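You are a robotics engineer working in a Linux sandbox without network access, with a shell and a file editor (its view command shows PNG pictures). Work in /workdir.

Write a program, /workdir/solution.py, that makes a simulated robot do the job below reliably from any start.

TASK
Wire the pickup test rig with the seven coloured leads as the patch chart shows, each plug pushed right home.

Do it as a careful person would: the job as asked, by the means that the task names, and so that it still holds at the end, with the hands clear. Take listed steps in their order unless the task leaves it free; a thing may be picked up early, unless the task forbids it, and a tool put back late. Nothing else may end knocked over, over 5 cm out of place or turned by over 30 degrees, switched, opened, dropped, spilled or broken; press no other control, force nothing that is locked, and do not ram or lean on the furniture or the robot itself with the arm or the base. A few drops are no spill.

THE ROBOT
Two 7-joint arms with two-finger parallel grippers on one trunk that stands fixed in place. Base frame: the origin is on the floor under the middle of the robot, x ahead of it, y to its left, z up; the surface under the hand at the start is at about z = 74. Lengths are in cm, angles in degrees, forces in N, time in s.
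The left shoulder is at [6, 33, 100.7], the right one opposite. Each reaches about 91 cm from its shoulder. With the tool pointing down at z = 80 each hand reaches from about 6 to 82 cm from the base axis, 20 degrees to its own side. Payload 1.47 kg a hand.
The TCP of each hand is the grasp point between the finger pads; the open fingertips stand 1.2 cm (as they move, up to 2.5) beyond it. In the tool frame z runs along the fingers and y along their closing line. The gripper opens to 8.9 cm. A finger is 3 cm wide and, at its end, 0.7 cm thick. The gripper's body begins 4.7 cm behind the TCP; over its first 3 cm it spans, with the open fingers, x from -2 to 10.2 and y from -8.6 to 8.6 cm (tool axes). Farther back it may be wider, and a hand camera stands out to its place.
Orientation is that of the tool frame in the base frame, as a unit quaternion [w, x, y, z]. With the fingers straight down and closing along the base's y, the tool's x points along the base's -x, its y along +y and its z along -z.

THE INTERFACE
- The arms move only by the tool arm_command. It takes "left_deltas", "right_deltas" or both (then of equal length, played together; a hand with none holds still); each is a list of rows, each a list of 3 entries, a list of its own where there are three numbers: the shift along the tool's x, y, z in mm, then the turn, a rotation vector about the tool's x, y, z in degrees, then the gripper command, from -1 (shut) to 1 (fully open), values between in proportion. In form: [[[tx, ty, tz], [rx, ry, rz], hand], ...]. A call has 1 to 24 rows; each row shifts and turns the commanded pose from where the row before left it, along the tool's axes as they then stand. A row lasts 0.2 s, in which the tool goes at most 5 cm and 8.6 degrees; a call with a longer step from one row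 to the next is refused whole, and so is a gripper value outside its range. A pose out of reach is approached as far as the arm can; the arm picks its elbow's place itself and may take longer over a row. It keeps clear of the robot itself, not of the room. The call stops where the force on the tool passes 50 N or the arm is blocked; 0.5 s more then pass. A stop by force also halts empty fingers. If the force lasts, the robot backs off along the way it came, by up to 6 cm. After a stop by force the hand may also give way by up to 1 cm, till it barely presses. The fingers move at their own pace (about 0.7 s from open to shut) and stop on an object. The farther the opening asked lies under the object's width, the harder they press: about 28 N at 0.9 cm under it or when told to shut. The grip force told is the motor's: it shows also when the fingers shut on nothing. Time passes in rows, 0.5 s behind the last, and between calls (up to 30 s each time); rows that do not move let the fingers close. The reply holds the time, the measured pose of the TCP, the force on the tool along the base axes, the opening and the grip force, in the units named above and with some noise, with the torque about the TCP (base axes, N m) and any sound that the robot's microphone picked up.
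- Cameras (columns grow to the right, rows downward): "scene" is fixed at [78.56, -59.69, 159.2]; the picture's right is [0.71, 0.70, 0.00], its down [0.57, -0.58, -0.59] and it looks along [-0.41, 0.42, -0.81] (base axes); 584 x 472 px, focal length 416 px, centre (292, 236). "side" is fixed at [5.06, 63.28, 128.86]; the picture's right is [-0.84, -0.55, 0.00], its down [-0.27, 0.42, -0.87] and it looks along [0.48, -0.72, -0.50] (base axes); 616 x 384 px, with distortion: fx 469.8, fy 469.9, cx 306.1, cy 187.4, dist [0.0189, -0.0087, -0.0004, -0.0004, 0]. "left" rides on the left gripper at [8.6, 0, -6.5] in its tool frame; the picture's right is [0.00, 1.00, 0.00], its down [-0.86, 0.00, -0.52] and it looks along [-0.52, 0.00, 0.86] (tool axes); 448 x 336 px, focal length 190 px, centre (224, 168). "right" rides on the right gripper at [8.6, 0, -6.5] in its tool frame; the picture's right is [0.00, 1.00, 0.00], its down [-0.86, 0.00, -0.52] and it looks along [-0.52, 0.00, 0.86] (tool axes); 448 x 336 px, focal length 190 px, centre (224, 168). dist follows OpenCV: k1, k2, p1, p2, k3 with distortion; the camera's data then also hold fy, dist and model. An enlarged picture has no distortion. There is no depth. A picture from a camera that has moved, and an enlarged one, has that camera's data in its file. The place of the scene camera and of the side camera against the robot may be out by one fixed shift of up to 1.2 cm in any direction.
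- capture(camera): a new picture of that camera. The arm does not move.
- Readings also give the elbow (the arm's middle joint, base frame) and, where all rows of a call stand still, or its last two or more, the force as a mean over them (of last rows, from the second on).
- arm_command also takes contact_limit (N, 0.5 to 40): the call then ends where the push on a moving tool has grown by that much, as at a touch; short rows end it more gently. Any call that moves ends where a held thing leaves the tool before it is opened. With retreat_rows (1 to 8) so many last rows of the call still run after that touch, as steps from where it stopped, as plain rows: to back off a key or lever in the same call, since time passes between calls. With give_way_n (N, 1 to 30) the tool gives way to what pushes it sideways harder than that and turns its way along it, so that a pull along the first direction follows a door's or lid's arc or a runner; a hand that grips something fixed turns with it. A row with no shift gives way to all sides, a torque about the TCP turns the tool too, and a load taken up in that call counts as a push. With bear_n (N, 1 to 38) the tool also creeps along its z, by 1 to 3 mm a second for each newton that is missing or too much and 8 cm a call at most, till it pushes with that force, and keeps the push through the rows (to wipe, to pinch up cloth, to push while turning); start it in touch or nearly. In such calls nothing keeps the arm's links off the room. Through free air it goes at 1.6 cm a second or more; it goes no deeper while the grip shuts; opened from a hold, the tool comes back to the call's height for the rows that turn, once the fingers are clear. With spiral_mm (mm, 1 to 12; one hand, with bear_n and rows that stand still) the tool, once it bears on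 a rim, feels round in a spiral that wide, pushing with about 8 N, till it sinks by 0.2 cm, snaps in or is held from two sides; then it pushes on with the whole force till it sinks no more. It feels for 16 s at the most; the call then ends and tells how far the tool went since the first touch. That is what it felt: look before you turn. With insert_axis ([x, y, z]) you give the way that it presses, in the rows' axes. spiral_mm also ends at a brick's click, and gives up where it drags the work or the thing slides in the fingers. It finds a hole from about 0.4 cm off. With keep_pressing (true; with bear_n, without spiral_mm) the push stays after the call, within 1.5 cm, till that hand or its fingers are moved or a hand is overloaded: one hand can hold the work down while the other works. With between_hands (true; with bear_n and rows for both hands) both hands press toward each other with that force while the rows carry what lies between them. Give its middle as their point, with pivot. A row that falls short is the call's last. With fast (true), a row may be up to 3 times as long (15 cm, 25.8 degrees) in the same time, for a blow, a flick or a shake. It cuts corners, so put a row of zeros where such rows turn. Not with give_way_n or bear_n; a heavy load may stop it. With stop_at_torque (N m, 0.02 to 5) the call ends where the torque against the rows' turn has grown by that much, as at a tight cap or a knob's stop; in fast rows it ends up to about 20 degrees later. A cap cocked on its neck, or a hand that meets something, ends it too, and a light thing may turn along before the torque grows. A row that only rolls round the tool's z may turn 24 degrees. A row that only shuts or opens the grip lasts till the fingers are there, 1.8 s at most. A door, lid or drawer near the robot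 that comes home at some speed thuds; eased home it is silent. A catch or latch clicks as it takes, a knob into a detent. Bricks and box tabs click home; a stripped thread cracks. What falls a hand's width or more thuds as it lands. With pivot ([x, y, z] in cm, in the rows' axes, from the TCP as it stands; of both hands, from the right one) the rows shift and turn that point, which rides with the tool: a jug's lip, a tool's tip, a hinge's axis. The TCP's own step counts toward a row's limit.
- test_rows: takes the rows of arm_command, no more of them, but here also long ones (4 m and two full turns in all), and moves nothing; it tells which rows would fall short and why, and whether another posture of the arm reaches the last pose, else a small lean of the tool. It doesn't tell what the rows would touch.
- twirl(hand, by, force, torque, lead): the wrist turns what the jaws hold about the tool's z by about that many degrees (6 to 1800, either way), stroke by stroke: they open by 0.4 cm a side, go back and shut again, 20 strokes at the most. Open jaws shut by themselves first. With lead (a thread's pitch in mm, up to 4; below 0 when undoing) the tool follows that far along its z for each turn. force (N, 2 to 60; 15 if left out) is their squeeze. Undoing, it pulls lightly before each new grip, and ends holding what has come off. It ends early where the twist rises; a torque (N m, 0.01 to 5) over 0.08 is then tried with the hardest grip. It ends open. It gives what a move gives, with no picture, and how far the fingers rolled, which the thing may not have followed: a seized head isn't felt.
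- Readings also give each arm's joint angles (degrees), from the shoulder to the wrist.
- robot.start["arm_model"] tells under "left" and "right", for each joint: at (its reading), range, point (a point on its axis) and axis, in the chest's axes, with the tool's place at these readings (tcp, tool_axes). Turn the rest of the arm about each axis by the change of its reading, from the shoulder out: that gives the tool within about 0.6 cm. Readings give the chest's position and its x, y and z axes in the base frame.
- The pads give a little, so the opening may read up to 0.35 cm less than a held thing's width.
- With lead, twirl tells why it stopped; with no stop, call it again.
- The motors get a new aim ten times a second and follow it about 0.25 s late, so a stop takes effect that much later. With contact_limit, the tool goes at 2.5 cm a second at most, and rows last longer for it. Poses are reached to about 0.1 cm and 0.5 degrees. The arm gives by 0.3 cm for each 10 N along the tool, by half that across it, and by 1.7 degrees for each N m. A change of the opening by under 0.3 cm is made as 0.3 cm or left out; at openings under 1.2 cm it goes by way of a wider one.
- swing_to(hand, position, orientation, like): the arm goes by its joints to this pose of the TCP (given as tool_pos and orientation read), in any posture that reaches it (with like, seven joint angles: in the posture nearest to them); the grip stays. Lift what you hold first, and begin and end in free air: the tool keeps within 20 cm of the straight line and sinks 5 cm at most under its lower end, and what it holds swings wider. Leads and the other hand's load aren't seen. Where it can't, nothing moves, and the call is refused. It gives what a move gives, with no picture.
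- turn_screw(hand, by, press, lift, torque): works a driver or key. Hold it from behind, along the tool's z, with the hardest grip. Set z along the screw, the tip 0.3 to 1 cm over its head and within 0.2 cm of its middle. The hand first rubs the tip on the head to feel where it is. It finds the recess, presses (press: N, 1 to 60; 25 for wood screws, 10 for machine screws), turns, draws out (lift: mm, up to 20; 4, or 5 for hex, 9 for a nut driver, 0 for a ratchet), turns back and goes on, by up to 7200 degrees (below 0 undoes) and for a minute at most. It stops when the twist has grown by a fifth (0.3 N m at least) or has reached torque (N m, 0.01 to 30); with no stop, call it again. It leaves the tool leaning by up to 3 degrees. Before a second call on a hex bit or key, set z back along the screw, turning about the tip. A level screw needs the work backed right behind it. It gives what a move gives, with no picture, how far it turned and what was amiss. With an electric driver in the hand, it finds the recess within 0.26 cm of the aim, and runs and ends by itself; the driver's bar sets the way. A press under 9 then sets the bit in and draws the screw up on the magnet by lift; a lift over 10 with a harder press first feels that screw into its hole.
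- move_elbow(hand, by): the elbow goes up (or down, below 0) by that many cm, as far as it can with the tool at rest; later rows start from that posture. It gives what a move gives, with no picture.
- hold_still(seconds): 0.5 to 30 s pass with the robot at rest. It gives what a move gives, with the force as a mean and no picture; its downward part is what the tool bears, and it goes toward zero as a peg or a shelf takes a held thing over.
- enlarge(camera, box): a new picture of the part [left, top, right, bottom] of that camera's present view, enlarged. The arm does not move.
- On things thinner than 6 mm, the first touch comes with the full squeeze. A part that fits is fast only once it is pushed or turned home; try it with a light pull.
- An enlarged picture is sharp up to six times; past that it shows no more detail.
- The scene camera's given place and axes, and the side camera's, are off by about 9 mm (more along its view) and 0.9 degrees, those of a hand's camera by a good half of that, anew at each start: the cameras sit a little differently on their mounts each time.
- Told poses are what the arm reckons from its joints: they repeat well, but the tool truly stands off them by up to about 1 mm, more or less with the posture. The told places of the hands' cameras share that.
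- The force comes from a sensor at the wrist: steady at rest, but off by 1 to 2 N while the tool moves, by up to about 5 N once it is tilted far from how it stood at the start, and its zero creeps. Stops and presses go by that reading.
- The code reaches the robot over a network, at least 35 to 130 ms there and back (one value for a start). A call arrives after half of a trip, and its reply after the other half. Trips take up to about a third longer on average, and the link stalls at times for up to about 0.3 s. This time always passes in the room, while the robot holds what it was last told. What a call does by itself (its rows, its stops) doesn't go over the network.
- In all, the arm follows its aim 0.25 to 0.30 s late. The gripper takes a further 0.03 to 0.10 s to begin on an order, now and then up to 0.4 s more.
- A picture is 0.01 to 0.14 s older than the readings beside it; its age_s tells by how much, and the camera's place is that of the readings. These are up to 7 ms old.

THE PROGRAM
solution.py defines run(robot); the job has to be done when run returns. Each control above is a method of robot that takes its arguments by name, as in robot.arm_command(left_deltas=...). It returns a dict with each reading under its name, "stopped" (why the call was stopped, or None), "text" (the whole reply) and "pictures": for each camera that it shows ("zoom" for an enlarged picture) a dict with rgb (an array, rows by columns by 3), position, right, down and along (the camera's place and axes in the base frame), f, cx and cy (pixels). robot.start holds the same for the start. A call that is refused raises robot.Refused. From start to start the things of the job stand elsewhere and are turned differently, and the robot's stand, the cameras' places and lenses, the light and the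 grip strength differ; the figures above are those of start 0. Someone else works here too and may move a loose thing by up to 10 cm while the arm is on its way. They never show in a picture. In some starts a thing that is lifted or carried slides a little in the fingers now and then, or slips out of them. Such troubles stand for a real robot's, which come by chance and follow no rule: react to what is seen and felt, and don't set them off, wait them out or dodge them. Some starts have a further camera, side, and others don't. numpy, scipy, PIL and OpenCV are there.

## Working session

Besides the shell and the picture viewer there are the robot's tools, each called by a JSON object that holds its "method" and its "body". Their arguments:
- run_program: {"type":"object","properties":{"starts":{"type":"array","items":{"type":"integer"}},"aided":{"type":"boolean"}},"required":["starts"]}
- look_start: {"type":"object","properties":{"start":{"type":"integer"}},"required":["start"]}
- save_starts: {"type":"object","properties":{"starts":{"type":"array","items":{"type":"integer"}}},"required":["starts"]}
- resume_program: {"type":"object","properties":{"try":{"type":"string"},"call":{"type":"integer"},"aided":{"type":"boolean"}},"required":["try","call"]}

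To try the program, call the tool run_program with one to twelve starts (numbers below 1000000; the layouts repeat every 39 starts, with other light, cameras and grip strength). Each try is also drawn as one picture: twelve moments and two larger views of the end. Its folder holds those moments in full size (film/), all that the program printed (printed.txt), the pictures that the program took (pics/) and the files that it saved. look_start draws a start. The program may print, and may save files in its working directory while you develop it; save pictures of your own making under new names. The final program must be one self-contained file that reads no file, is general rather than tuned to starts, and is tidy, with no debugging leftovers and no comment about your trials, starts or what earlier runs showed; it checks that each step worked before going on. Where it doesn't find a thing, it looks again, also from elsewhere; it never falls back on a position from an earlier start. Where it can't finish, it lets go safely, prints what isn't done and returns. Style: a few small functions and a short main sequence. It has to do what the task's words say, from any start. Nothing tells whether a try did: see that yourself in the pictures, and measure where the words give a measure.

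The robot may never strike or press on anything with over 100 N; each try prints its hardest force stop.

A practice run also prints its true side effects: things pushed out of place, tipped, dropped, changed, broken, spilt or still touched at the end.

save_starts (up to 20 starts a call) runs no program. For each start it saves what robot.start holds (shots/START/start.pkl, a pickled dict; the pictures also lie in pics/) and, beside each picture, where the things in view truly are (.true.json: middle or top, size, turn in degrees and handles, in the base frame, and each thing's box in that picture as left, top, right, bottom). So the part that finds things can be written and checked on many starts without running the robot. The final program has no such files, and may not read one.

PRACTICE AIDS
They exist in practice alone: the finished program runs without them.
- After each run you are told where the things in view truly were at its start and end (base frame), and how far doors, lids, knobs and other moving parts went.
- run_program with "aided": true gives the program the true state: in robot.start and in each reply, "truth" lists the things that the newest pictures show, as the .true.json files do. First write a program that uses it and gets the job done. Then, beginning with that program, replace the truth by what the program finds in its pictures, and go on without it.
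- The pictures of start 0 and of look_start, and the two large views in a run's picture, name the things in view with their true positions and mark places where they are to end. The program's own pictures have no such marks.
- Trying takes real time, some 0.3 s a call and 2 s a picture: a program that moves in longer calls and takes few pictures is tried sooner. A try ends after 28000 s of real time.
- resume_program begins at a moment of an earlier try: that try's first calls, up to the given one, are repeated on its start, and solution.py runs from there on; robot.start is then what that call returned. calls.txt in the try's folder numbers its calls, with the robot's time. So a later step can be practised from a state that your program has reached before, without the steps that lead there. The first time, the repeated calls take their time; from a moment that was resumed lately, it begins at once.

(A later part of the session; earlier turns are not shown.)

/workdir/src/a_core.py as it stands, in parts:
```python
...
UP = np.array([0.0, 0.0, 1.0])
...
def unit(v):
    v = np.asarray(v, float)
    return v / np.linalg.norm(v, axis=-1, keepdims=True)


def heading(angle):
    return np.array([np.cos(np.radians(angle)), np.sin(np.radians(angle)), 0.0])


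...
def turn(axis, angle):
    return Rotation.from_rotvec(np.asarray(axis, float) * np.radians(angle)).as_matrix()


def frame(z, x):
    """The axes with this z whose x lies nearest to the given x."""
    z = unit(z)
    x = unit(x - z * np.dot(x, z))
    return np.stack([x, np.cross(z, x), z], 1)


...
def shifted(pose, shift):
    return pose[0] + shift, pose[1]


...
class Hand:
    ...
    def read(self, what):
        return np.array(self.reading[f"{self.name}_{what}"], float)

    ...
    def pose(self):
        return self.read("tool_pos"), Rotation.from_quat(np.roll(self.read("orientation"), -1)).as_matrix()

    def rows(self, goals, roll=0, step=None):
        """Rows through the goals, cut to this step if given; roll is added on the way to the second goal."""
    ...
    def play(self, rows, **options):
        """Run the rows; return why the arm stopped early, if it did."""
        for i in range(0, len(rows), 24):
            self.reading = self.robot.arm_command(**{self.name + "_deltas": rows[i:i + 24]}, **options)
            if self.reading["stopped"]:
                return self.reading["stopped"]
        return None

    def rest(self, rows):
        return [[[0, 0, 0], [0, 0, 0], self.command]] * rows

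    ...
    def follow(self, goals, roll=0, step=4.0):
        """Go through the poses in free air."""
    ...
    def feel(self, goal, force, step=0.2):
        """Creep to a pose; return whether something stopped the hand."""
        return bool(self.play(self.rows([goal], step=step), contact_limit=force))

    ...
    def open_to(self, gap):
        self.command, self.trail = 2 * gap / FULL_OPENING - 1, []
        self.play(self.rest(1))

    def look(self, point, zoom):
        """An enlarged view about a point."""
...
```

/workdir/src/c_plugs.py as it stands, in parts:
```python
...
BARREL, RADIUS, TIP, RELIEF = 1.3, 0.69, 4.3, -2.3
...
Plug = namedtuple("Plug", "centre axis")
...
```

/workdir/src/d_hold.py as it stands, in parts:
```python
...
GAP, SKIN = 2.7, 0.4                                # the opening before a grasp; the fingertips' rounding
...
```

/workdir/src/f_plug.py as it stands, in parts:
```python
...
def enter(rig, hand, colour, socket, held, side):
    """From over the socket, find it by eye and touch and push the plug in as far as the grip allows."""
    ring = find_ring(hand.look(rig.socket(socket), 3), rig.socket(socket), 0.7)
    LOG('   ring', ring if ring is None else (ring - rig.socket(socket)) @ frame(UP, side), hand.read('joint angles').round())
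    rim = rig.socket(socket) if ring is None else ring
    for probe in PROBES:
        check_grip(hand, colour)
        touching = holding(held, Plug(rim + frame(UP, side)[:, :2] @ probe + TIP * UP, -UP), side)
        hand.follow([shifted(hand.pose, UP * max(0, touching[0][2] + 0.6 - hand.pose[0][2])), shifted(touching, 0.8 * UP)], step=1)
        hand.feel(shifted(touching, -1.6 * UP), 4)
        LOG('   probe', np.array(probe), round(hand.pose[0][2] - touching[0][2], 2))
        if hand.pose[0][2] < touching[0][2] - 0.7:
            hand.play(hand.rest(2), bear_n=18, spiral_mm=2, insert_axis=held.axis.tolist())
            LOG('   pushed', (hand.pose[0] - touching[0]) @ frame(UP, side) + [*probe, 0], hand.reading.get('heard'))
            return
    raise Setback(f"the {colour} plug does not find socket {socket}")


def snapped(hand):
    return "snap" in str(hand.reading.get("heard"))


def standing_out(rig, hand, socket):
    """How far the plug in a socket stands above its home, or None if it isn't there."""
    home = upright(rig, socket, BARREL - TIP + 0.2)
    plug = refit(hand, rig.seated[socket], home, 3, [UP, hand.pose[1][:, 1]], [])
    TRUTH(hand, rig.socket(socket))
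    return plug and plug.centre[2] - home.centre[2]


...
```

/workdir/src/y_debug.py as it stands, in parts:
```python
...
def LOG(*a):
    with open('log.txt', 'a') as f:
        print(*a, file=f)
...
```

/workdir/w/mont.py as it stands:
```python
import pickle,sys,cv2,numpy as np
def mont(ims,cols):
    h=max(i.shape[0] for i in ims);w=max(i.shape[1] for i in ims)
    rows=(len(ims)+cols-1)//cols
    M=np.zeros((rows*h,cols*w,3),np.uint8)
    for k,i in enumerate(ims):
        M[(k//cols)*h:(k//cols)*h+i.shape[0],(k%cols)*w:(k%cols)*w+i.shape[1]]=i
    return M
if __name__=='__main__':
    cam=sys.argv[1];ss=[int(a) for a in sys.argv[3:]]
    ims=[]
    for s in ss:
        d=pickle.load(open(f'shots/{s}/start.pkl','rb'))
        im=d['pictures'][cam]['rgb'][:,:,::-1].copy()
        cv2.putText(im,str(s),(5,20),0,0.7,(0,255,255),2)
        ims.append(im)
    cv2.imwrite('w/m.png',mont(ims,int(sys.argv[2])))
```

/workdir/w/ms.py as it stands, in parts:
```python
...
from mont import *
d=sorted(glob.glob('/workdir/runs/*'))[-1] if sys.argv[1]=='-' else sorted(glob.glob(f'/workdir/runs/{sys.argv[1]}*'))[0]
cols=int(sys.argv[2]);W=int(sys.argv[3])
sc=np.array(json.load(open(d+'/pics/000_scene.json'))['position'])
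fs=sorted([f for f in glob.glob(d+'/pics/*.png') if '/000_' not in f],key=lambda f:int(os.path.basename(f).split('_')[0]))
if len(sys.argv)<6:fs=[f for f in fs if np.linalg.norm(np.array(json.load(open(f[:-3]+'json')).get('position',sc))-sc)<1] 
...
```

View /workdir/w/m.png

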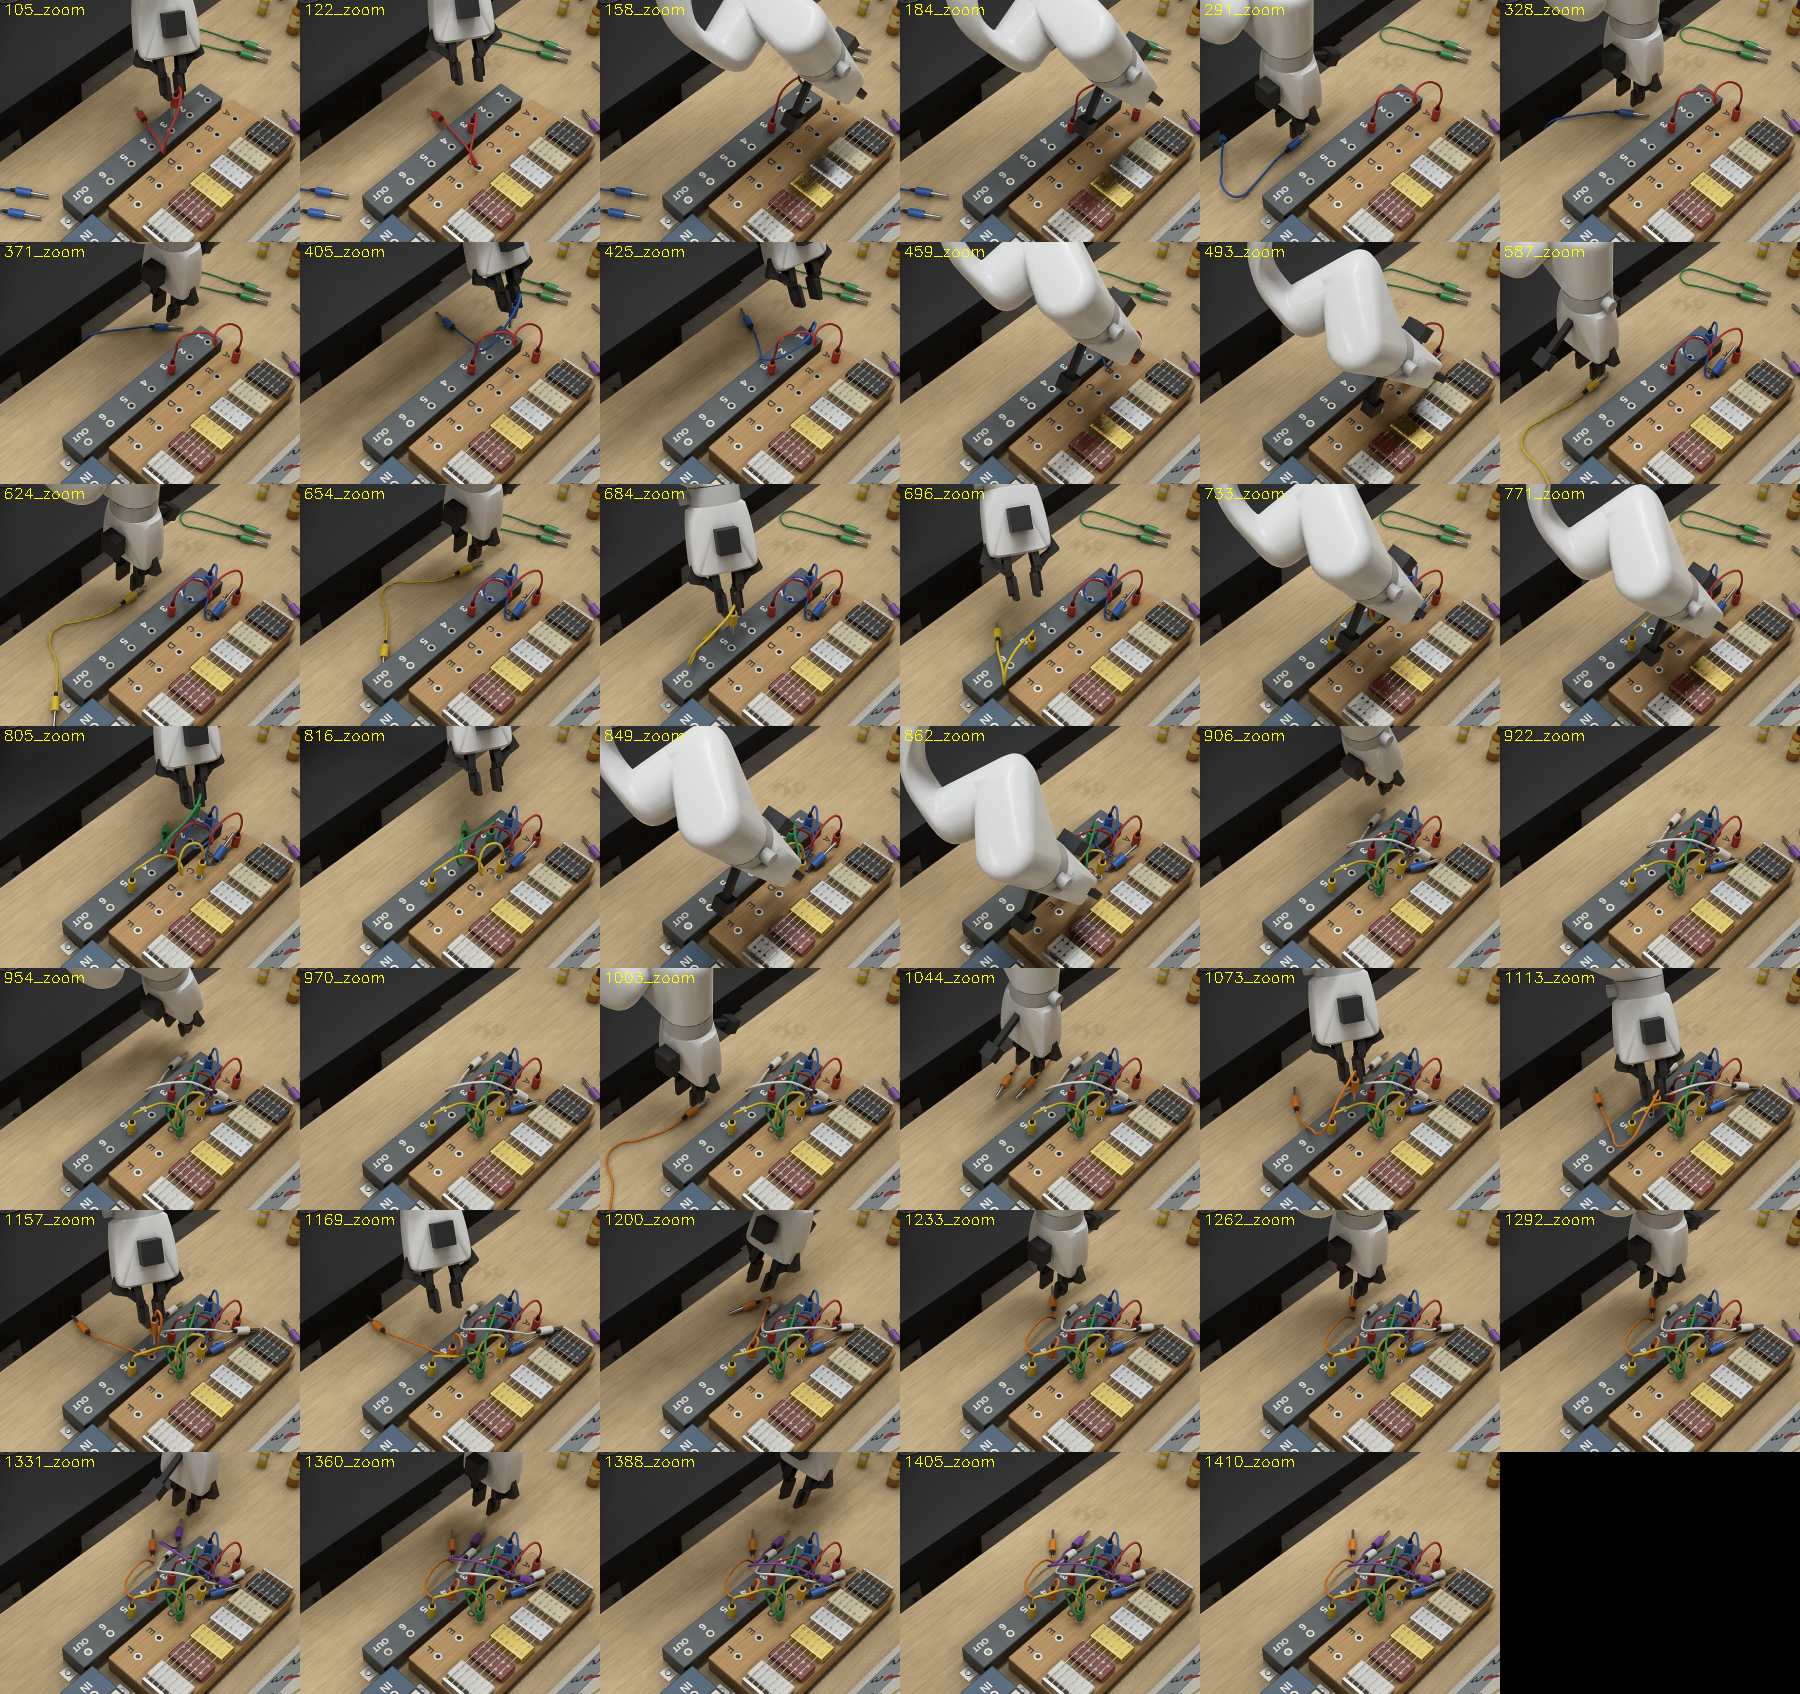

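```bash
cd /workdir && cat > w/mi.py <<'EOF'
# montage of given picture numbers: mi.py RUN cols width a-b,c,...
import sys,glob,os
sys.path.insert(0,'/workdir/w')
from mont import *
d=sorted(glob.glob('/workdir/runs/*'))[-1] if sys.argv[1]=='-' else sorted(glob.glob(f'/workdir/runs/{sys.argv[1]}*'))[0]
cols=int(sys.argv[2]);W=int(sys.argv[3]);ims=[]
fs=sorted(glob.glob(d+'/pics/*.png'),key=lambda f:int(os.path.basename(f).split('_')[0]))
for r in sys.argv[4].split(','):
    a,b=(r.split('-')*2)[:2]
    for f in fs:
        if int(a)<=int(os.path.basename(f).split('_')[0])<=int(b):
            im=cv2.imread(f);im=cv2.resize(im,(W,int(im.shape[0]*W/im.shape[1])),interpolation=cv2.INTER_AREA)
            cv2.putText(im,os.path.basename(f)[:-4],(3,14),0,0.5,(0,255,255),1);ims.append(im)
cv2.imwrite('/workdir/w/m.png',mont(ims,cols));print(d,len(ims))
EOF
python3 w/mi.py - 4 420 456-493,730-745,850-861,1070-1076; grep -A12 "blue B" runs/017_start0/log.txt | cut -c1-150;  grep -A22 "orange 4" runs/017_start0/log.txt | grep -e refit -e take| cut -c1-150
```

```text
/workdir/runs/017_start0 16
blue B 533.4
   found blue 0.17 [30.23  1.84 74.9 ] [ 0.88 -0.48  0.05]
   found blue 0.23 [42.95  3.67 78.98] [ 0.04  0.01 -1.  ]
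 take 0.7 [-12.67  -1.64  -3.11] [ 0.88 -0.48  0.  ] [ 0.72 -0.4  -0.57] [-0.52  0.    2.65] -90
   refit 0.18 [0.   0.21 0.06] [-0.   -0.03 -0.  ]
   refit 0.1 [-0.    0.03 -0.16] [0. 0. 0.]
   ring [0.13 0.03 0.  ] [ 36.  10. -11. 126.  55.  42.  74.]
   probe [0. 0.] -0.41
   probe [0.28 0.  ] -0.43
   probe [-0.28  0.  ] -0.48
   probe [0.14 0.24] -0.46
   probe [ 0.14 -0.24] -0.51
   probe [-0.14  0.24] -0.64
   refit 0.09 [-0.02 -0.07  0.04] [-0. -0. -0.]
   refit 0.15 [-0.01 -0.02 -0.09] [-0.01 -0.02 -0.  ]
 take 0.7 [-12.6  -13.29  -3.11] [ 0.33 -0.94 -0.  ] [ 0.27 -0.77 -0.57] [-0.52  0.    2.65] 150
   refit 0.04 [0.   0.05 0.05] [-0. -0. -0.]
   refit 0.19 [-0.   -0.01 -0.25] [ 0.  0. -0.]
```

View /workdir/w/m.png

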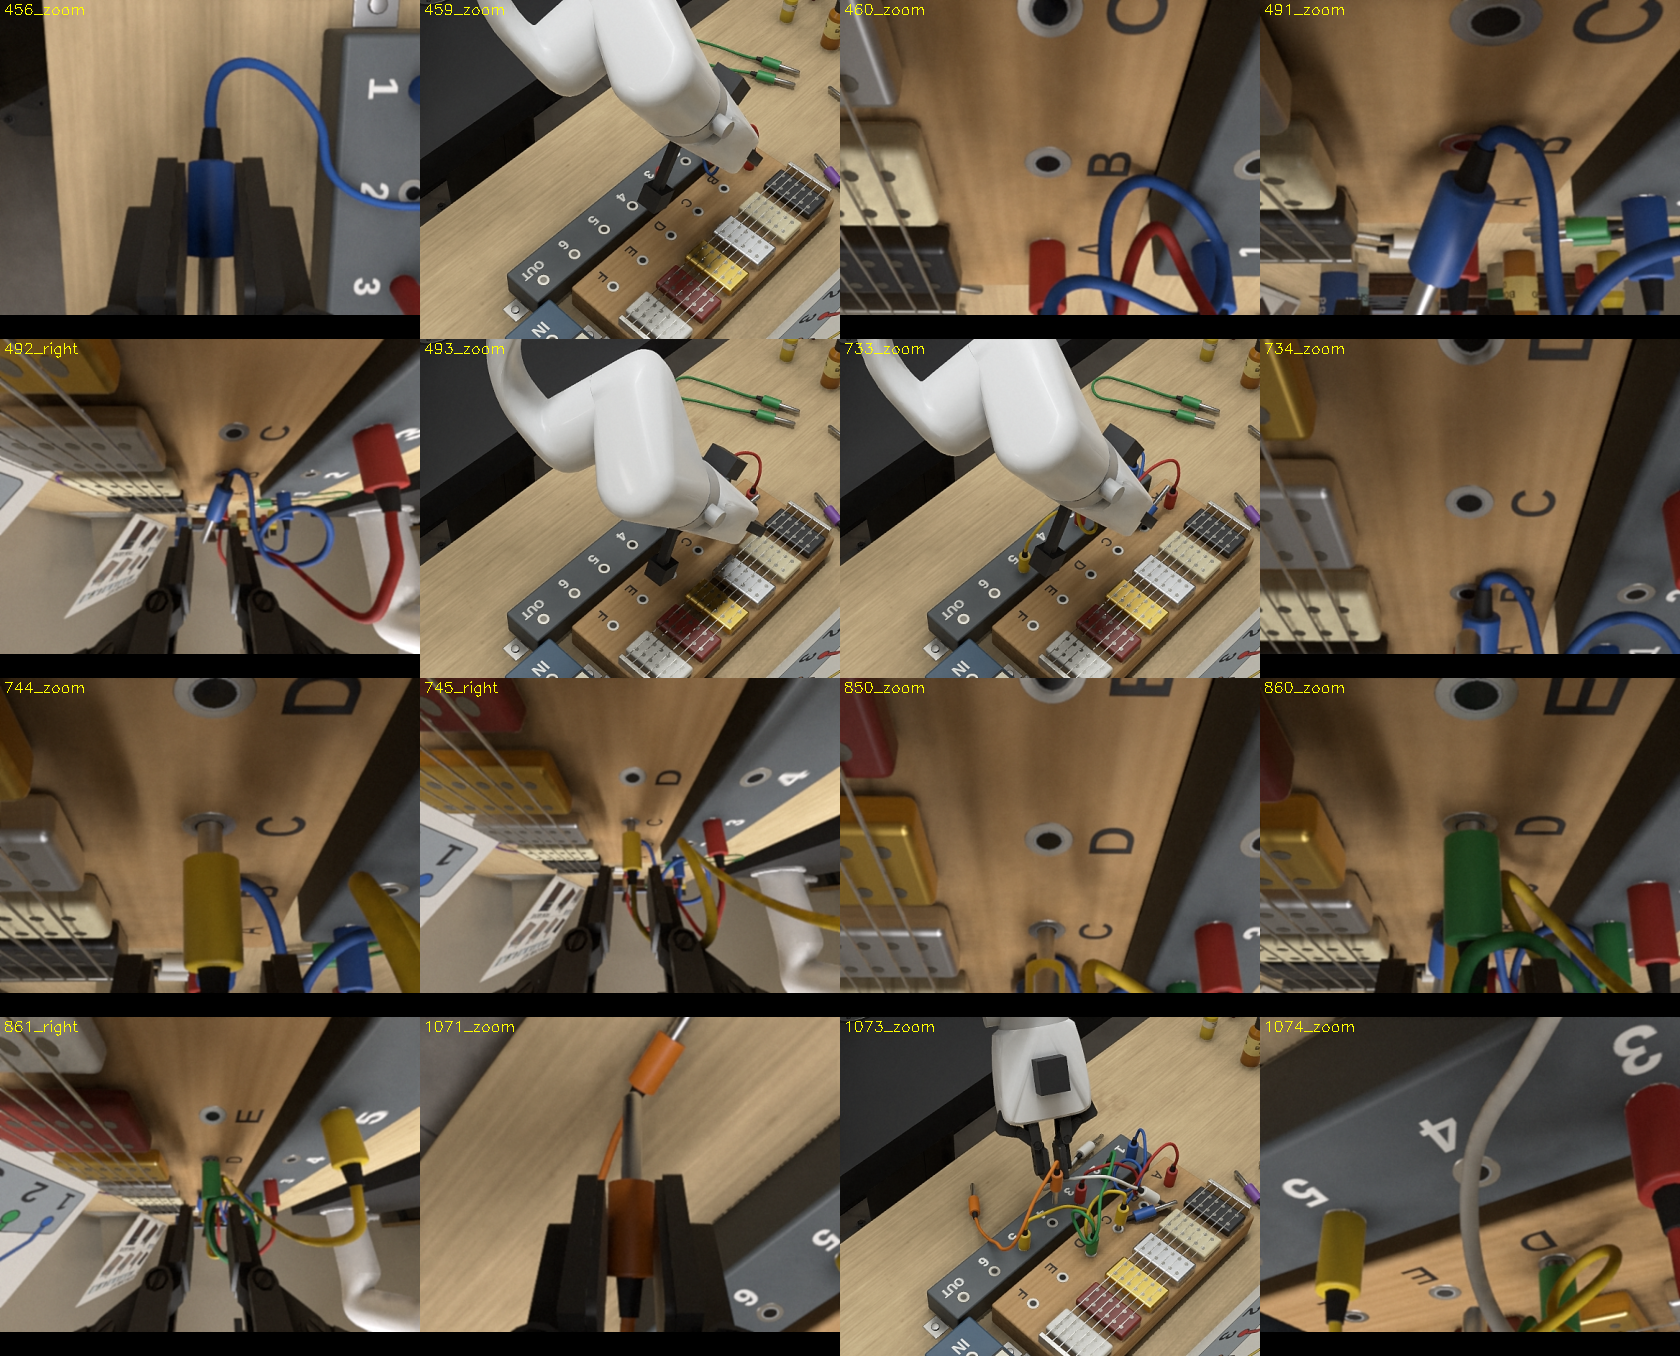

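```bash
cd /workdir && python3 - <<'EOF'
import collections
L=[l.split() for l in open('runs/017_start0/calls.txt')]
t0=0;T=collections.Counter();N=collections.Counter()
for l in L:
    t=float(l[1]);T[l[3]]+=t-t0;N[l[3]]+=1;t0=t
print(T,N)
t0=0
print(' '.join(f"{l[0]}:{l[3][:3]}{float(l[1])-float(p[1]):.1f}" for p,l in zip(L[:165],L[1:166])))
EOF
ls -la --time-style=full-iso runs/017_start0/pics | awk '{print $7,$9}' | sort | sed -n '3p;50p;100p;200p;$p'
cat > src/z_t3.py <<'EOF'

def run(robot):
    hand = Hand(robot, 'right'); hand.command = -1.0
    p0, axes = hand.pose
    side = unit(-axes[:, 2] * [1, 1, 0]); F = frame(UP, side)
    hole = np.array([43., -6.5, 77.85])
    o = p0 + F @ [0.55, -0.28, 0]
    tip = axes.T @ (np.array([42.96, -6.3, 78.4]) - o)
    hand.mount = np.zeros(6)
    def trial(off, tilt, how):
        R = turn(F @ [tilt[0], tilt[1], 0], 1) @ axes
        p = o + axes @ tip - R @ tip + F @ [off[0], off[1], 0]
        hand.follow([(p, R)], step=1)
        hand.feel((p - 2.1 * UP, R), 4)
        z1 = hand.pose[0][2] - p[2]
        t = hand.reading['t']; ax = (-UP @ R).tolist()
        if z1 > -1.2:
            s = 'missed'
        elif how == 'spiral':
            s = hand.play(hand.rest(2), bear_n=16, spiral_mm=2, insert_axis=ax)
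        elif how == 'bear':
            s = hand.play(hand.rest(8), bear_n=16, insert_axis=ax)
        elif how == 'beargive':
            s = hand.play(hand.rest(8), bear_n=16, insert_axis=ax, give_way_n=1.5)
        elif how == 'give':
            s = hand.play(hand.rows([(p - 3.9 * UP, R)], step=0.2), contact_limit=14, give_way_n=2)
        d = (hand.pose[0] + hand.pose[1] @ tip - p - R @ tip) @ F
        LOG(off, tilt, how, round(z1, 2), round(hand.reading['t'] - t, 1), d, Rotation.from_matrix(hand.pose[1] @ R.T).as_rotvec(degrees=True) @ F, hand.read('force') @ F, hand.read('moment') @ F, hand.reading.get('heard'), str(s)[:60])
        hand.look(hole + UP * 2, 2.5)
        end = hand.pose
        hand.play(hand.rows([(np.r_[end[0][:2], o[2]], end[1])], step=0.4))
        LOG('   pulled', hand.reading.get('heard'), hand.read('finger_gap'))
        hand.follow([(o, axes)], step=1)
        hand.look(hole + UP * 2, 2.5)
    for args in [((0, 0), (2.5, 0), 'spiral'), ((0, 0), (2.5, 0), 'give'), ((0, 0), (2.5, 0), 'beargive'), ((0, 0), (-2.5, 0), 'spiral'), ((0, 0), (-2.5, 0), 'give'), ((0, 0), (-2.5, 0), 'beargive')]:
        try:
            trial(*args)
        except (Setback, robot.Refused) as e:
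            LOG(e)
EOF
cat > w/test.sh <<'EOF'
cd /workdir; cat src/a_core.py src/b_rig.py src/c_plugs.py src/d_hold.py src/e_work.py src/f_plug.py src/y_debug.py src/$1 > solution.py; python3 -c "import ast;ast.parse(open('solution.py').read())"
EOF
sh w/test.sh z_t3.py
```

```text
Counter({'arm_command': 1794.499999999999, 'swing_to': 220.2000000000019, 'test_rows': 27.099999999999042, 'enlarge': 22.800000000000132, 'capture': 1.7999999999997556}) Counter({'arm_command': 744, 'test_rows': 274, 'enlarge': 227, 'swing_to': 82, 'capture': 14})
2:swi3.4 3:arm1.0 4:swi4.5 5:arm0.8 6:swi1.0 7:tes0.1 8:arm3.8 9:enl0.1 10:arm1.1 11:swi2.0 12:tes0.1 13:arm4.8 14:arm1.3 15:enl0.1 16:tes0.1 17:arm3.0 18:enl0.1 19:tes0.1 20:arm3.2 21:enl0.0 22:tes0.2 23:arm2.6 24:enl0.1 25:tes0.1 26:arm3.1 27:enl0.1 28:arm2.5 29:swi4.0 30:tes0.1 31:arm3.5 32:arm1.2 33:enl0.1 34:tes0.1 35:arm2.9 36:enl0.1 37:tes0.1 38:arm3.4 39:enl0.1 40:tes0.1 41:arm2.6 42:enl0.1 43:tes0.1 44:arm3.1 45:enl0.1 46:arm2.4 47:swi1.8 48:tes0.1 49:arm2.9 50:enl0.1 51:tes0.1 52:arm2.8 53:enl0.1 54:tes0.1 55:arm3.7 56:enl0.1 57:arm4.4 58:swi3.0 59:tes0.1 60:arm3.6 61:enl0.1 62:tes0.1 63:arm2.9 64:enl0.1 65:tes0.1 66:arm2.4 67:enl0.1 68:arm2.1 69:swi2.8 70:tes0.1 71:arm1.3 72:arm6.5 73:arm0.8 74:arm1.3 75:enl0.1 76:arm1.1 77:arm1.6 78:arm2.3 79:arm1.0 80:arm1.7 81:arm6.5 82:arm5.4 83:arm0.9 84:enl0.1 85:arm2.9 86:enl0.1 87:enl0.3 88:arm2.1 89:arm2.2 90:arm1.4 91:arm2.1 92:arm1.5 93:arm3.0 94:arm5.8 95:arm1.0 96:arm1.9 97:enl0.1 98:cap0.1 99:arm1.1 100:arm2.0 101:enl0.1 102:arm1.9 103:swi4.1 104:tes0.1 105:arm5.7 106:arm1.2 107:enl0.1 108:tes0.1 109:arm2.9 110:enl0.1 111:tes0.1 112:arm2.4 113:enl0.1 114:arm2.0 115:swi3.3 116:tes0.1 117:arm1.0 118:arm5.6 119:arm1.8 120:arm1.3 121:enl0.1 122:arm1.1 123:arm1.8 124:arm2.3 125:arm1.0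 126:arm1.7 127:arm4.0 128:enl0.1 129:arm5.7 130:arm3.2 131:enl0.1 132:enl0.1 133:arm2.1 134:arm2.1 135:arm1.4 136:arm2.2 137:arm1.5 138:arm3.1 139:arm5.5 140:arm1.9 141:arm1.7 142:arm1.2 143:enl0.1 144:cap0.1 145:arm1.3 146:arm1.2 147:arm2.7 148:arm1.9 149:arm1.2 150:arm1.5 151:enl0.1 152:cap0.1 153:arm1.0 154:arm2.3 155:enl0.1 156:arm1.6 157:swi3.6 158:tes0.0 159:arm2.9 160:enl0.1 161:tes0.1 162:arm2.8 163:enl0.1 164:tes0.3 165:arm3.8 166:enl0.1
00:00:00.000000000 000_left.png
00:00:00.000000000 1018_zoom.json
00:00:00.000000000 1175_zoom.json
00:00:00.000000000 171_zoom.json
18:10:11.379136293 ..
```

{"method": "resume_program", "body": {"try": "015_start0", "call": 89}}

```text
start 0: the program ran to its end; ended at 174 s after 38 calls; force stops 0; side effects: tr red lead a is still touched; picture: runs/018_start0/film.png
truly, at the start (base frame, cm): green patch lead middle [30.7, 19.5, 74.4]; green plug middle [39.1, 24.6, 74.7], turned -70.0 degrees; green plug middle [40.3, 21.8, 74.7], turned -67.0 degrees; red patch lead middle [32.6, 14.9, 74.3]; red plug middle [42.6, 15.8, 74.7], turned -93.0 degrees; red plug middle [41.8, 11.8, 74.7], turned -96.0 degrees; white patch lead middle [60.1, 26.1, 74.3]; white plug middle [50.8, 29.5, 74.7], turned 82.0 degrees; white plug middle [50.2, 25.4, 74.7], turned 82.0 degrees; purple patch lead middle [65.8, 11.5, 74.3]; purple plug middle [57.4, 16.9, 74.7], turned 69.0 degrees; purple plug middle [55.9, 12.9, 74.7], turned 69.0 degrees; blue patch lead middle [26.7, -38.1, 74.3]; blue plug middle [33.6, -31.0, 74.7], turned -56.0 degrees; blue plug middle [35.9, -34.5, 74.7], turned -56.0 degrees; orange patch lead middle [38.1, -50.1, 74.3]
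truly, at the end (base frame, cm): green patch lead middle [30.8, 19.4, 74.3]; green plug middle [39.3, 24.3, 74.7], turned -72.0 degrees; green plug middle [40.5, 21.4, 74.7], turned -67.0 degrees; red patch lead middle [41.7, -10.5, 81.6]; red plug middle [42.9, -6.1, 81.6], turned 61.0 degrees; red plug middle [36.5, -2.0, 74.9], turned -151.0 degrees; white patch lead middle [60.1, 26.1, 74.3]; white plug middle [50.8, 29.5, 74.7], turned 82.0 degrees; white plug middle [50.2, 25.4, 74.7], turned 82.0 degrees; purple patch lead middle [65.8, 11.5, 74.3]; purple plug middle [57.4, 16.9, 74.7], turned 69.0 degrees; purple plug middle [55.9, 12.9, 74.7], turned 69.0 degrees; blue patch lead middle [26.7, -38.1, 74.3]; blue plug middle [33.6, -31.0, 74.7], turned -56.0 degrees; blue plug middle [35.9, -34.5, 74.7], turned -56.0 degrees; orange patch lead middle [38.1, -50.1, 74.3]
```

```bash
cd /workdir; cat $(ls -d runs/* | tail -1)/log.txt | cut -c1-260; python3 w/mi.py - 6 250 1-200
```

```text
(0, 0) (2.5, 0) spiral -0.65 0.0 [ 0.03  0.02 -0.67] [ 0.23 -0.41 -0.05] [-0.4  -0.11 -0.9 ] [ 0.02  0.   -0.04] None missed
   pulled None 1.39
(0, 0) (2.5, 0) give -1.38 1.7 [-0.11 -0.02 -1.56] [0.   0.76 0.19] [-0.95  0.27 -0.4 ] [-0.08 -0.02  0.  ] None stopped in row 6 (right hand): the force on the tool changed
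   pulled None 1.39
(0, 0) (2.5, 0) beargive -1.39 2.2 [-0.25 -0.03 -1.6 ] [ 0.44  2.5  -0.49] [-0.51  2.12 14.4 ] [ 0.04  0.28 -0.06] None None
   pulled None 1.39
(0, 0) (-2.5, 0) spiral -0.63 0.0 [ 0.04  0.11 -0.63] [ 0.17 -0.12  0.08] [-0.72  0.05 -0.8 ] [-0.   -0.04 -0.01] None missed
   pulled None 1.39
(0, 0) (-2.5, 0) give -0.63 0.0 [-0.01 -0.04 -0.63] [-0.   -0.01 -0.  ] [-0.63  0.1  -0.9 ] [-0.   -0.01 -0.01] None missed
   pulled None 1.39
(0, 0) (-2.5, 0) beargive -0.74 0.0 [-0.05  0.04 -0.74] [ 0.23 -0.07 -0.09] [-0.81  0.01 -1.  ] [ 0.01 -0.03 -0.01] None missed
   pulled None 1.39
/workdir/runs/018_start0 12
```

View /workdir/w/m.png

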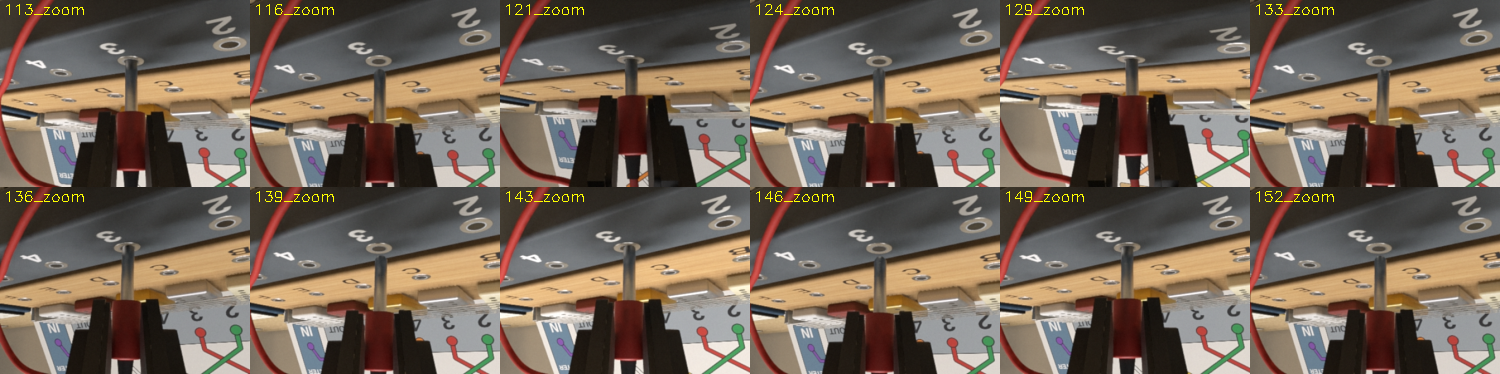

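```bash
cd /workdir && cat > src/z_t3.py <<'EOF'

def run(robot):
    hand = Hand(robot, 'right'); hand.command = -1.0
    p0, axes = hand.pose
    side = unit(-axes[:, 2] * [1, 1, 0]); F = frame(UP, side)
    o = p0 + F @ [0.58, -0.28, 0]
    mouth = np.array([42.96, -6.3, 77.85])
    tip = axes.T @ (mouth + 0.55 * UP - o)
    def trial(tilt, gain, n=16):
        R = turn(F @ [tilt[0], tilt[1], 0], 1) @ axes
        p = o + axes @ tip - R @ tip
        hand.follow([(p, R)], step=1)
        hand.play(hand.rest(3))
        f0, m0 = hand.read('force'), hand.read('moment')
        LOG('trial', tilt, gain)
        shift, spin = -0.75 * UP, np.zeros(3)
        for i in range(n):
            P, A = hand.pose
            r = turn(spin, 1)
            d = shift + r @ (P - mouth) - (P - mouth)
            hand.play([[(10 * d @ A).tolist(), (spin @ A).tolist(), -1]] + hand.rest(2))
            P, A = hand.pose
            f = hand.read('force') - f0
            m = hand.read('moment') - m0 + np.cross(P - mouth, f) / 100
            LOG('  ', (P + A @ tip - mouth) @ F, f @ F, m @ F, Rotation.from_matrix(A @ axes.T).as_rotvec(degrees=True) @ F, hand.reading.get('heard') or '')
            shift = gain * 0.012 * f * [1, 1, 0] - UP * np.clip((15 - f[2]) * 0.03, -0.1, 0.25)
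            spin = gain * 2.5 * m * [1, 1, 0]
            if (P + A @ tip - mouth)[2] < -2.45: break
        end = hand.pose
        hand.play(hand.rows([(np.r_[end[0][:2], o[2]], end[1])], step=0.4))
    trial((0, 0), 0, 12)
    trial((2.5, 0), 1, 18)
EOF
sh w/test.sh z_t3.py
```

```text
(no output)
```

{"method": "resume_program", "body": {"try": "015_start0", "call": 89}}

```text
start 0: the program ran to its end; ended at 180 s after 36 calls; force stops 0; side effects: tr red lead a is still touched; picture: runs/019_start0/film.png
truly, at the start (base frame, cm): green patch lead middle [30.7, 19.5, 74.4]; green plug middle [39.1, 24.6, 74.7], turned -70.0 degrees; green plug middle [40.3, 21.8, 74.7], turned -67.0 degrees; red patch lead middle [32.6, 14.9, 74.3]; red plug middle [42.6, 15.8, 74.7], turned -93.0 degrees; red plug middle [41.8, 11.8, 74.7], turned -96.0 degrees; white patch lead middle [60.1, 26.1, 74.3]; white plug middle [50.8, 29.5, 74.7], turned 82.0 degrees; white plug middle [50.2, 25.4, 74.7], turned 82.0 degrees; purple patch lead middle [65.8, 11.5, 74.3]; purple plug middle [57.4, 16.9, 74.7], turned 69.0 degrees; purple plug middle [55.9, 12.9, 74.7], turned 69.0 degrees; blue patch lead middle [26.7, -38.1, 74.3]; blue plug middle [33.6, -31.0, 74.7], turned -56.0 degrees; blue plug middle [35.9, -34.5, 74.7], turned -56.0 degrees; orange patch lead middle [38.1, -50.1, 74.3]
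truly, at the end (base frame, cm): green patch lead middle [30.8, 19.4, 74.3]; green plug middle [39.3, 24.3, 74.7], turned -72.0 degrees; green plug middle [40.5, 21.4, 74.7], turned -67.0 degrees; red patch lead middle [41.8, -10.7, 81.3]; red plug middle [42.9, -6.4, 80.9], turned 62.0 degrees; red plug middle [36.6, -2.0, 74.9], turned -152.0 degrees; white patch lead middle [60.1, 26.1, 74.3]; white plug middle [50.8, 29.5, 74.7], turned 82.0 degrees; white plug middle [50.2, 25.4, 74.7], turned 82.0 degrees; purple patch lead middle [65.8, 11.5, 74.3]; purple plug middle [57.4, 16.9, 74.7], turned 69.0 degrees; purple plug middle [55.9, 12.9, 74.7], turned 69.0 degrees; blue patch lead middle [26.7, -38.1, 74.3]; blue plug middle [33.6, -31.0, 74.7], turned -56.0 degrees; blue plug middle [35.9, -34.5, 74.7], turned -56.0 degrees; orange patch lead middle [38.1, -50.1, 74.3]
```

```bash
cd /workdir; cat $(ls -d runs/* | tail -1)/log.txt | cut -c1-260
```

```text
trial (0, 0) 0
   [-0.    0.01 -0.14] [-0.04 -0.14  0.1 ] [ 0.03 -0.   -0.03] [0. 0. 0.] 
   [ 0.01  0.   -0.36] [0.02 0.58 0.1 ] [ 0.03 -0.   -0.03] [0. 0. 0.] 
   [ 0.03  0.04 -0.68] [ 0.05 -0.09 -0.2 ] [ 0.01  0.04 -0.01] [0. 0. 0.] 
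   [-0.01  0.02 -0.86] [-0.54  0.15  0.9 ] [-0.   -0.02 -0.01] [0. 0. 0.] 
   [-0.04  0.03 -1.  ] [-0.6   1.27  4.2 ] [-0.01 -0.01  0.  ] [ 0.04  0.27 -0.05] 
   [-0.06 -0.02 -1.1 ] [-0.5  1.9  6.6] [ 0.01 -0.04 -0.  ] [ 0.01  0.38 -0.04] 
   [-0.08 -0.05 -1.44] [-0.74  0.5   3.7 ] [ 0.   -0.04 -0.01] [-0.06  0.25 -0.01] 
   [-0.08 -0.05 -1.65] [-0.59  2.08  8.  ] [-0.02 -0.07 -0.03] [ 0.23  0.1  -0.35] 
   [-0.09 -0.06 -1.64] [-2.11  2.94 12.2 ] [-0.05 -0.12 -0.02] [ 0.17  0.34 -0.36] 
   [-0.09 -0.06 -1.64] [-2.03  2.99 12.2 ] [-0.06 -0.1  -0.01] [ 0.17  0.34 -0.36] 
   [-0.13 -0.04 -1.73] [-0.59  2.88 12.2 ] [-0.05 -0.08 -0.01] [ 0.14  0.45 -0.35] 
   [-0.13 -0.05 -1.75] [-1.39  3.69 13.9 ] [-0.08 -0.08 -0.01] [ 0.11  0.55 -0.34] 
trial (2.5, 0) 1
   [-0.    0.03 -0.22] [ 0.05 -0.09  0.3 ] [ 0.02 -0.01 -0.01] [ 2.29 -0.16 -0.04] 
   [-0.01 -0.01 -0.43] [ 0.01 -0.22  0.2 ] [ 0.03 -0.02 -0.02] [ 2.29 -0.16 -0.04] 
   [-0.02  0.01 -0.67] [-0.16 -0.32  0.1 ] [ 0.05 -0.04 -0.04] [ 2.29 -0.16 -0.04] 
   [-0.03  0.   -0.86] [-0.77  0.14  3.4 ] [-0.   -0.05 -0.02] [ 2.67  0.09 -0.2 ] 
   [-0.03 -0.01 -0.88] [-0.72  1.89  8.  ] [-0.02 -0.06 -0.02] [ 2.84  0.29 -0.29] 
   [-0.03 -0.02 -0.91] [-0.    1.84 11.1 ] [-0.03 -0.07 -0.01] [ 2.75  0.38 -0.14] 
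   [-0.03 -0.09 -0.95] [-0.08  2.59 14.1 ] [-0.07 -0.07 -0.01] [ 2.3   0.22 -0.07] 
   [-0.04 -0.09 -0.95] [-0.08  2.59 13.9 ] [-0.09 -0.06  0.01] [ 2.3   0.22 -0.07] 
   [-0.07 -0.05 -1.14] [-0.51  1.32 10.7 ] [-0.04 -0.06 -0.01] [ 1.91 -0.14  0.33] 
   [-0.1   0.06 -1.58] [-1.36  0.38  4.  ] [-0.03 -0.03  0.01] [ 1.98 -0.39  0.34] 
   [-0.08  0.07 -1.68] [-0.91  1.21  8.2 ] [-0.02 -0.07 -0.01] [ 1.71 -0.53 -0.19] 
   [-0.08  0.08 -1.73] [-0.34  1.42 10.  ] [-0.03 -0.03 -0.02] [ 1.79 -0.81  0.2 ] 
   [-0.08  0.07 -1.82] [-0.69  3.06 13.8 ] [-0.06 -0.09 -0.01] [ 1.82 -0.65  0.04] 
   [-0.09  0.06 -1.86] [ 0.13  2.02 11.8 ] [ 0.01 -0.02 -0.01] [ 1.46 -0.86 -0.07] 
   [-0.08  0.03 -1.9 ] [ 0.41  2.53 14.  ] [-0.02 -0.06 -0.01] [ 1.35 -0.88 -0.03] 
   [-0.08  0.04 -1.92] [-0.18  0.93 13.5 ] [ 0.   -0.03 -0.01] [ 1.36 -0.77  0.08] 
   [-0.07  0.05 -1.92] [-0.22  0.8  13.5 ] [ 0.01 -0.04 -0.01] [ 1.35 -0.88 -0.03] 
   [-0.06  0.05 -1.94] [-0.66  0.77 13.8 ] [ 0.03 -0.04 -0.02] [ 1.31 -1.16  0.02] 
```

```bash
cd /workdir && awk '$2>985 && $2<1012' runs/017_start0/calls.txt | tr '\n' ';'
```

```text
676 985.9 s arm_command;677 987.2 s arm_command;678 987.3 s enlarge;679 987.4 s enlarge;680 989.5 s arm_command;681 991.6 s arm_command;682 993.0 s arm_command;683 995.0 s arm_command;684 996.5 s arm_command;685 999.6 s arm_command;686 1002.6 s arm_command;687 1003.6 s arm_command;688 1005.3 s arm_command;689 1005.4 s enlarge;690 1005.5 s capture;691 1006.8 s arm_command;692 1007.8 s arm_command;693 1010.5 s arm_command;
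```

```bash
cd /workdir && cat > src/z_t3.py <<'EOF'

def rock(hand, point, angle, force, turns=2):
    p, R = hand.pose
    spins = [turn(heading(a), angle) for a in range(0, 360 * turns, 45)] + [np.eye(3)]
    rows = hand.rows([(point + r @ (p - point), r @ R) for r in spins])
    return hand.play(rows + hand.rest(2), bear_n=force, insert_axis=(-UP @ R).tolist())

def run(robot):
    hand = Hand(robot, 'right'); hand.command = -1.0
    held = Plug(np.array([-0.03, 0, 2.3]), np.array([.574, 0, .819]))
    def tip():
        P, A = hand.pose
        return P + A @ (held.centre + TIP * held.axis)
    mouth = np.r_[tip()[:2], 77.89]
    LOG(tip() - mouth)
    hand.look(mouth + 2 * UP, 2.5)
    for angle, force in ((2.5, 12), (2.5, 15)):
        t = hand.reading['t']
        s = rock(hand, mouth - UP * 0.8, angle, force)
        LOG(s, round(hand.reading['t'] - t, 1), tip() - mouth, hand.read('force'), hand.reading.get('heard'))
        hand.look(mouth + 2 * UP, 2.5)
EOF
sh w/test.sh z_t3.py
```

```text
(no output)
```

{"method": "resume_program", "body": {"try": "017_start0", "call": 685}}

```text
start 0: the program ran to its end; ended at 1009 s after 5 calls; force stops 0; side effects: tr yellow lead a is still touched; tr yellow lead is still touched; picture: runs/020_start0/film.png
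truly, at the start (base frame, cm): green patch lead middle [30.7, 19.5, 74.4]; green plug middle [39.1, 24.6, 74.7], turned -70.0 degrees; green plug middle [40.3, 21.8, 74.7], turned -67.0 degrees; red patch lead middle [32.6, 14.9, 74.3]; red plug middle [42.6, 15.8, 74.7], turned -93.0 degrees; red plug middle [41.8, 11.8, 74.7], turned -96.0 degrees; white patch lead middle [60.1, 26.1, 74.3]; white plug middle [50.8, 29.5, 74.7], turned 82.0 degrees; white plug middle [50.2, 25.4, 74.7], turned 82.0 degrees; purple patch lead middle [65.8, 11.5, 74.3]; purple plug middle [57.4, 16.9, 74.7], turned 69.0 degrees; purple plug middle [55.9, 12.9, 74.7], turned 69.0 degrees; blue patch lead middle [26.7, -38.1, 74.3]; blue plug middle [33.6, -31.0, 74.7], turned -56.0 degrees; blue plug middle [35.9, -34.5, 74.7], turned -56.0 degrees; orange patch lead middle [38.1, -50.1, 74.3]
truly, at the end (base frame, cm): green patch lead middle [30.7, 19.4, 74.3]; green plug middle [39.3, 24.2, 74.7], turned -73.0 degrees; green plug middle [40.4, 21.5, 74.7], turned -67.0 degrees; red patch lead middle [46.2, -0.9, 83.9]; red plug middle [43.0, -6.2, 78.1], turned 64.0 degrees; red plug middle [49.2, 3.8, 78.1], turned 94.0 degrees; white patch lead middle [60.1, 26.1, 74.3]; white plug middle [50.8, 29.5, 74.7], turned 82.0 degrees; white plug middle [50.2, 25.4, 74.7], turned 82.0 degrees; purple patch lead middle [65.8, 11.5, 74.3]; purple plug middle [57.4, 16.9, 74.7], turned 69.0 degrees; purple plug middle [55.9, 12.9, 74.7], turned 69.0 degrees; blue patch lead middle [45.0, -0.4, 81.4]; blue plug middle [48.9, 0.2, 80.3], turned 8.0 degrees; blue plug middle [43.0, 3.8, 78.1], turned 167.0 degrees; orange patch lead middle [38.1, -50.1, 74.3]
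```

```bash
cd /workdir; cat $(ls -d runs/* | tail -1)/log.txt | cut -c1-260; python3 w/mi.py - 4 400 1-2000
```

```text
[ 0.    0.   -1.26]
None 4.7 [ 0.01  0.07 -2.19] [-4.2 -3.9 13.8] None
None 4.5 [-0.01  0.11 -3.08] [-4.1 -3.1 11.5] None
/workdir/runs/020_start0 3
```

View /workdir/w/m.png

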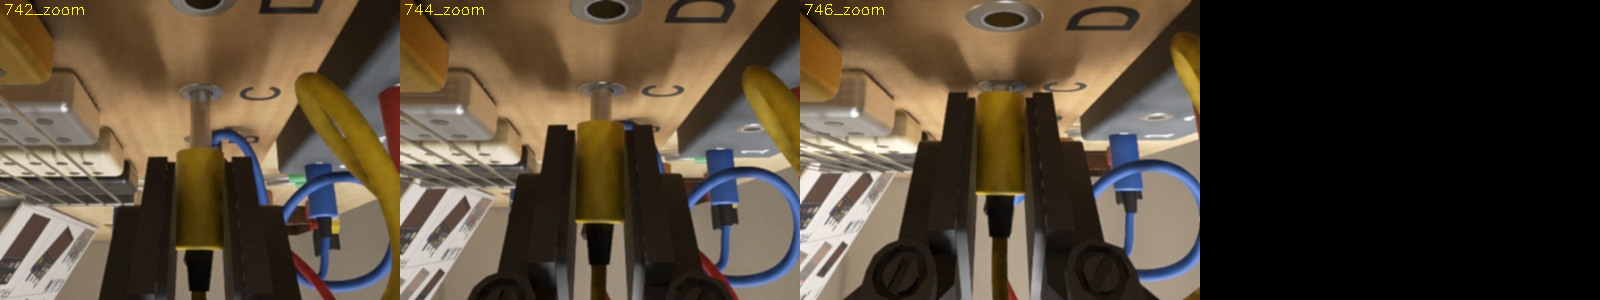

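```bash
cd /workdir && python3 - <<'EOF'
s=open('src/z_t3.py').read()
s=s[:s.index("    for angle, force in")]+'''    hand.play(hand.rest(2), bear_n=18, spiral_mm=2, insert_axis=held.axis.tolist())
    LOG(tip() - mouth)
    P, A = hand.pose
    top = P + A @ held.centre + UP * BARREL
    hand.open_to(GAP - 0.5)
    pose = (top + UP * (SKIN + 0.6) - A @ [1.0, 0, 2.1], A)
    hand.follow([shifted(hand.pose, UP * (pose[0] - hand.pose[0])[2]), pose], step=1)
    hand.look(mouth + 2 * UP, 2.5)
    LOG(hand.read('force'))
    hand.open_to(0)
    LOG(hand.read('force'), hand.pose[0] - pose[0])
    for angle, force in ((2, 18), (2, 22)):
        t = hand.reading['t']
        s = rock(hand, mouth - UP * 0.8, angle, force)
        LOG(s, round(hand.reading['t'] - t, 1), hand.pose[0] + A @ [1.0, 0, 2.1] - mouth, hand.read('force'), hand.read('finger_gap'), hand.reading.get('heard'))
        hand.look(mouth + 2 * UP, 2.5)
'''
open('src/z_t3.py','w').write(s)
EOF
sh w/test.sh z_t3.py
```

```text
(no output)
```

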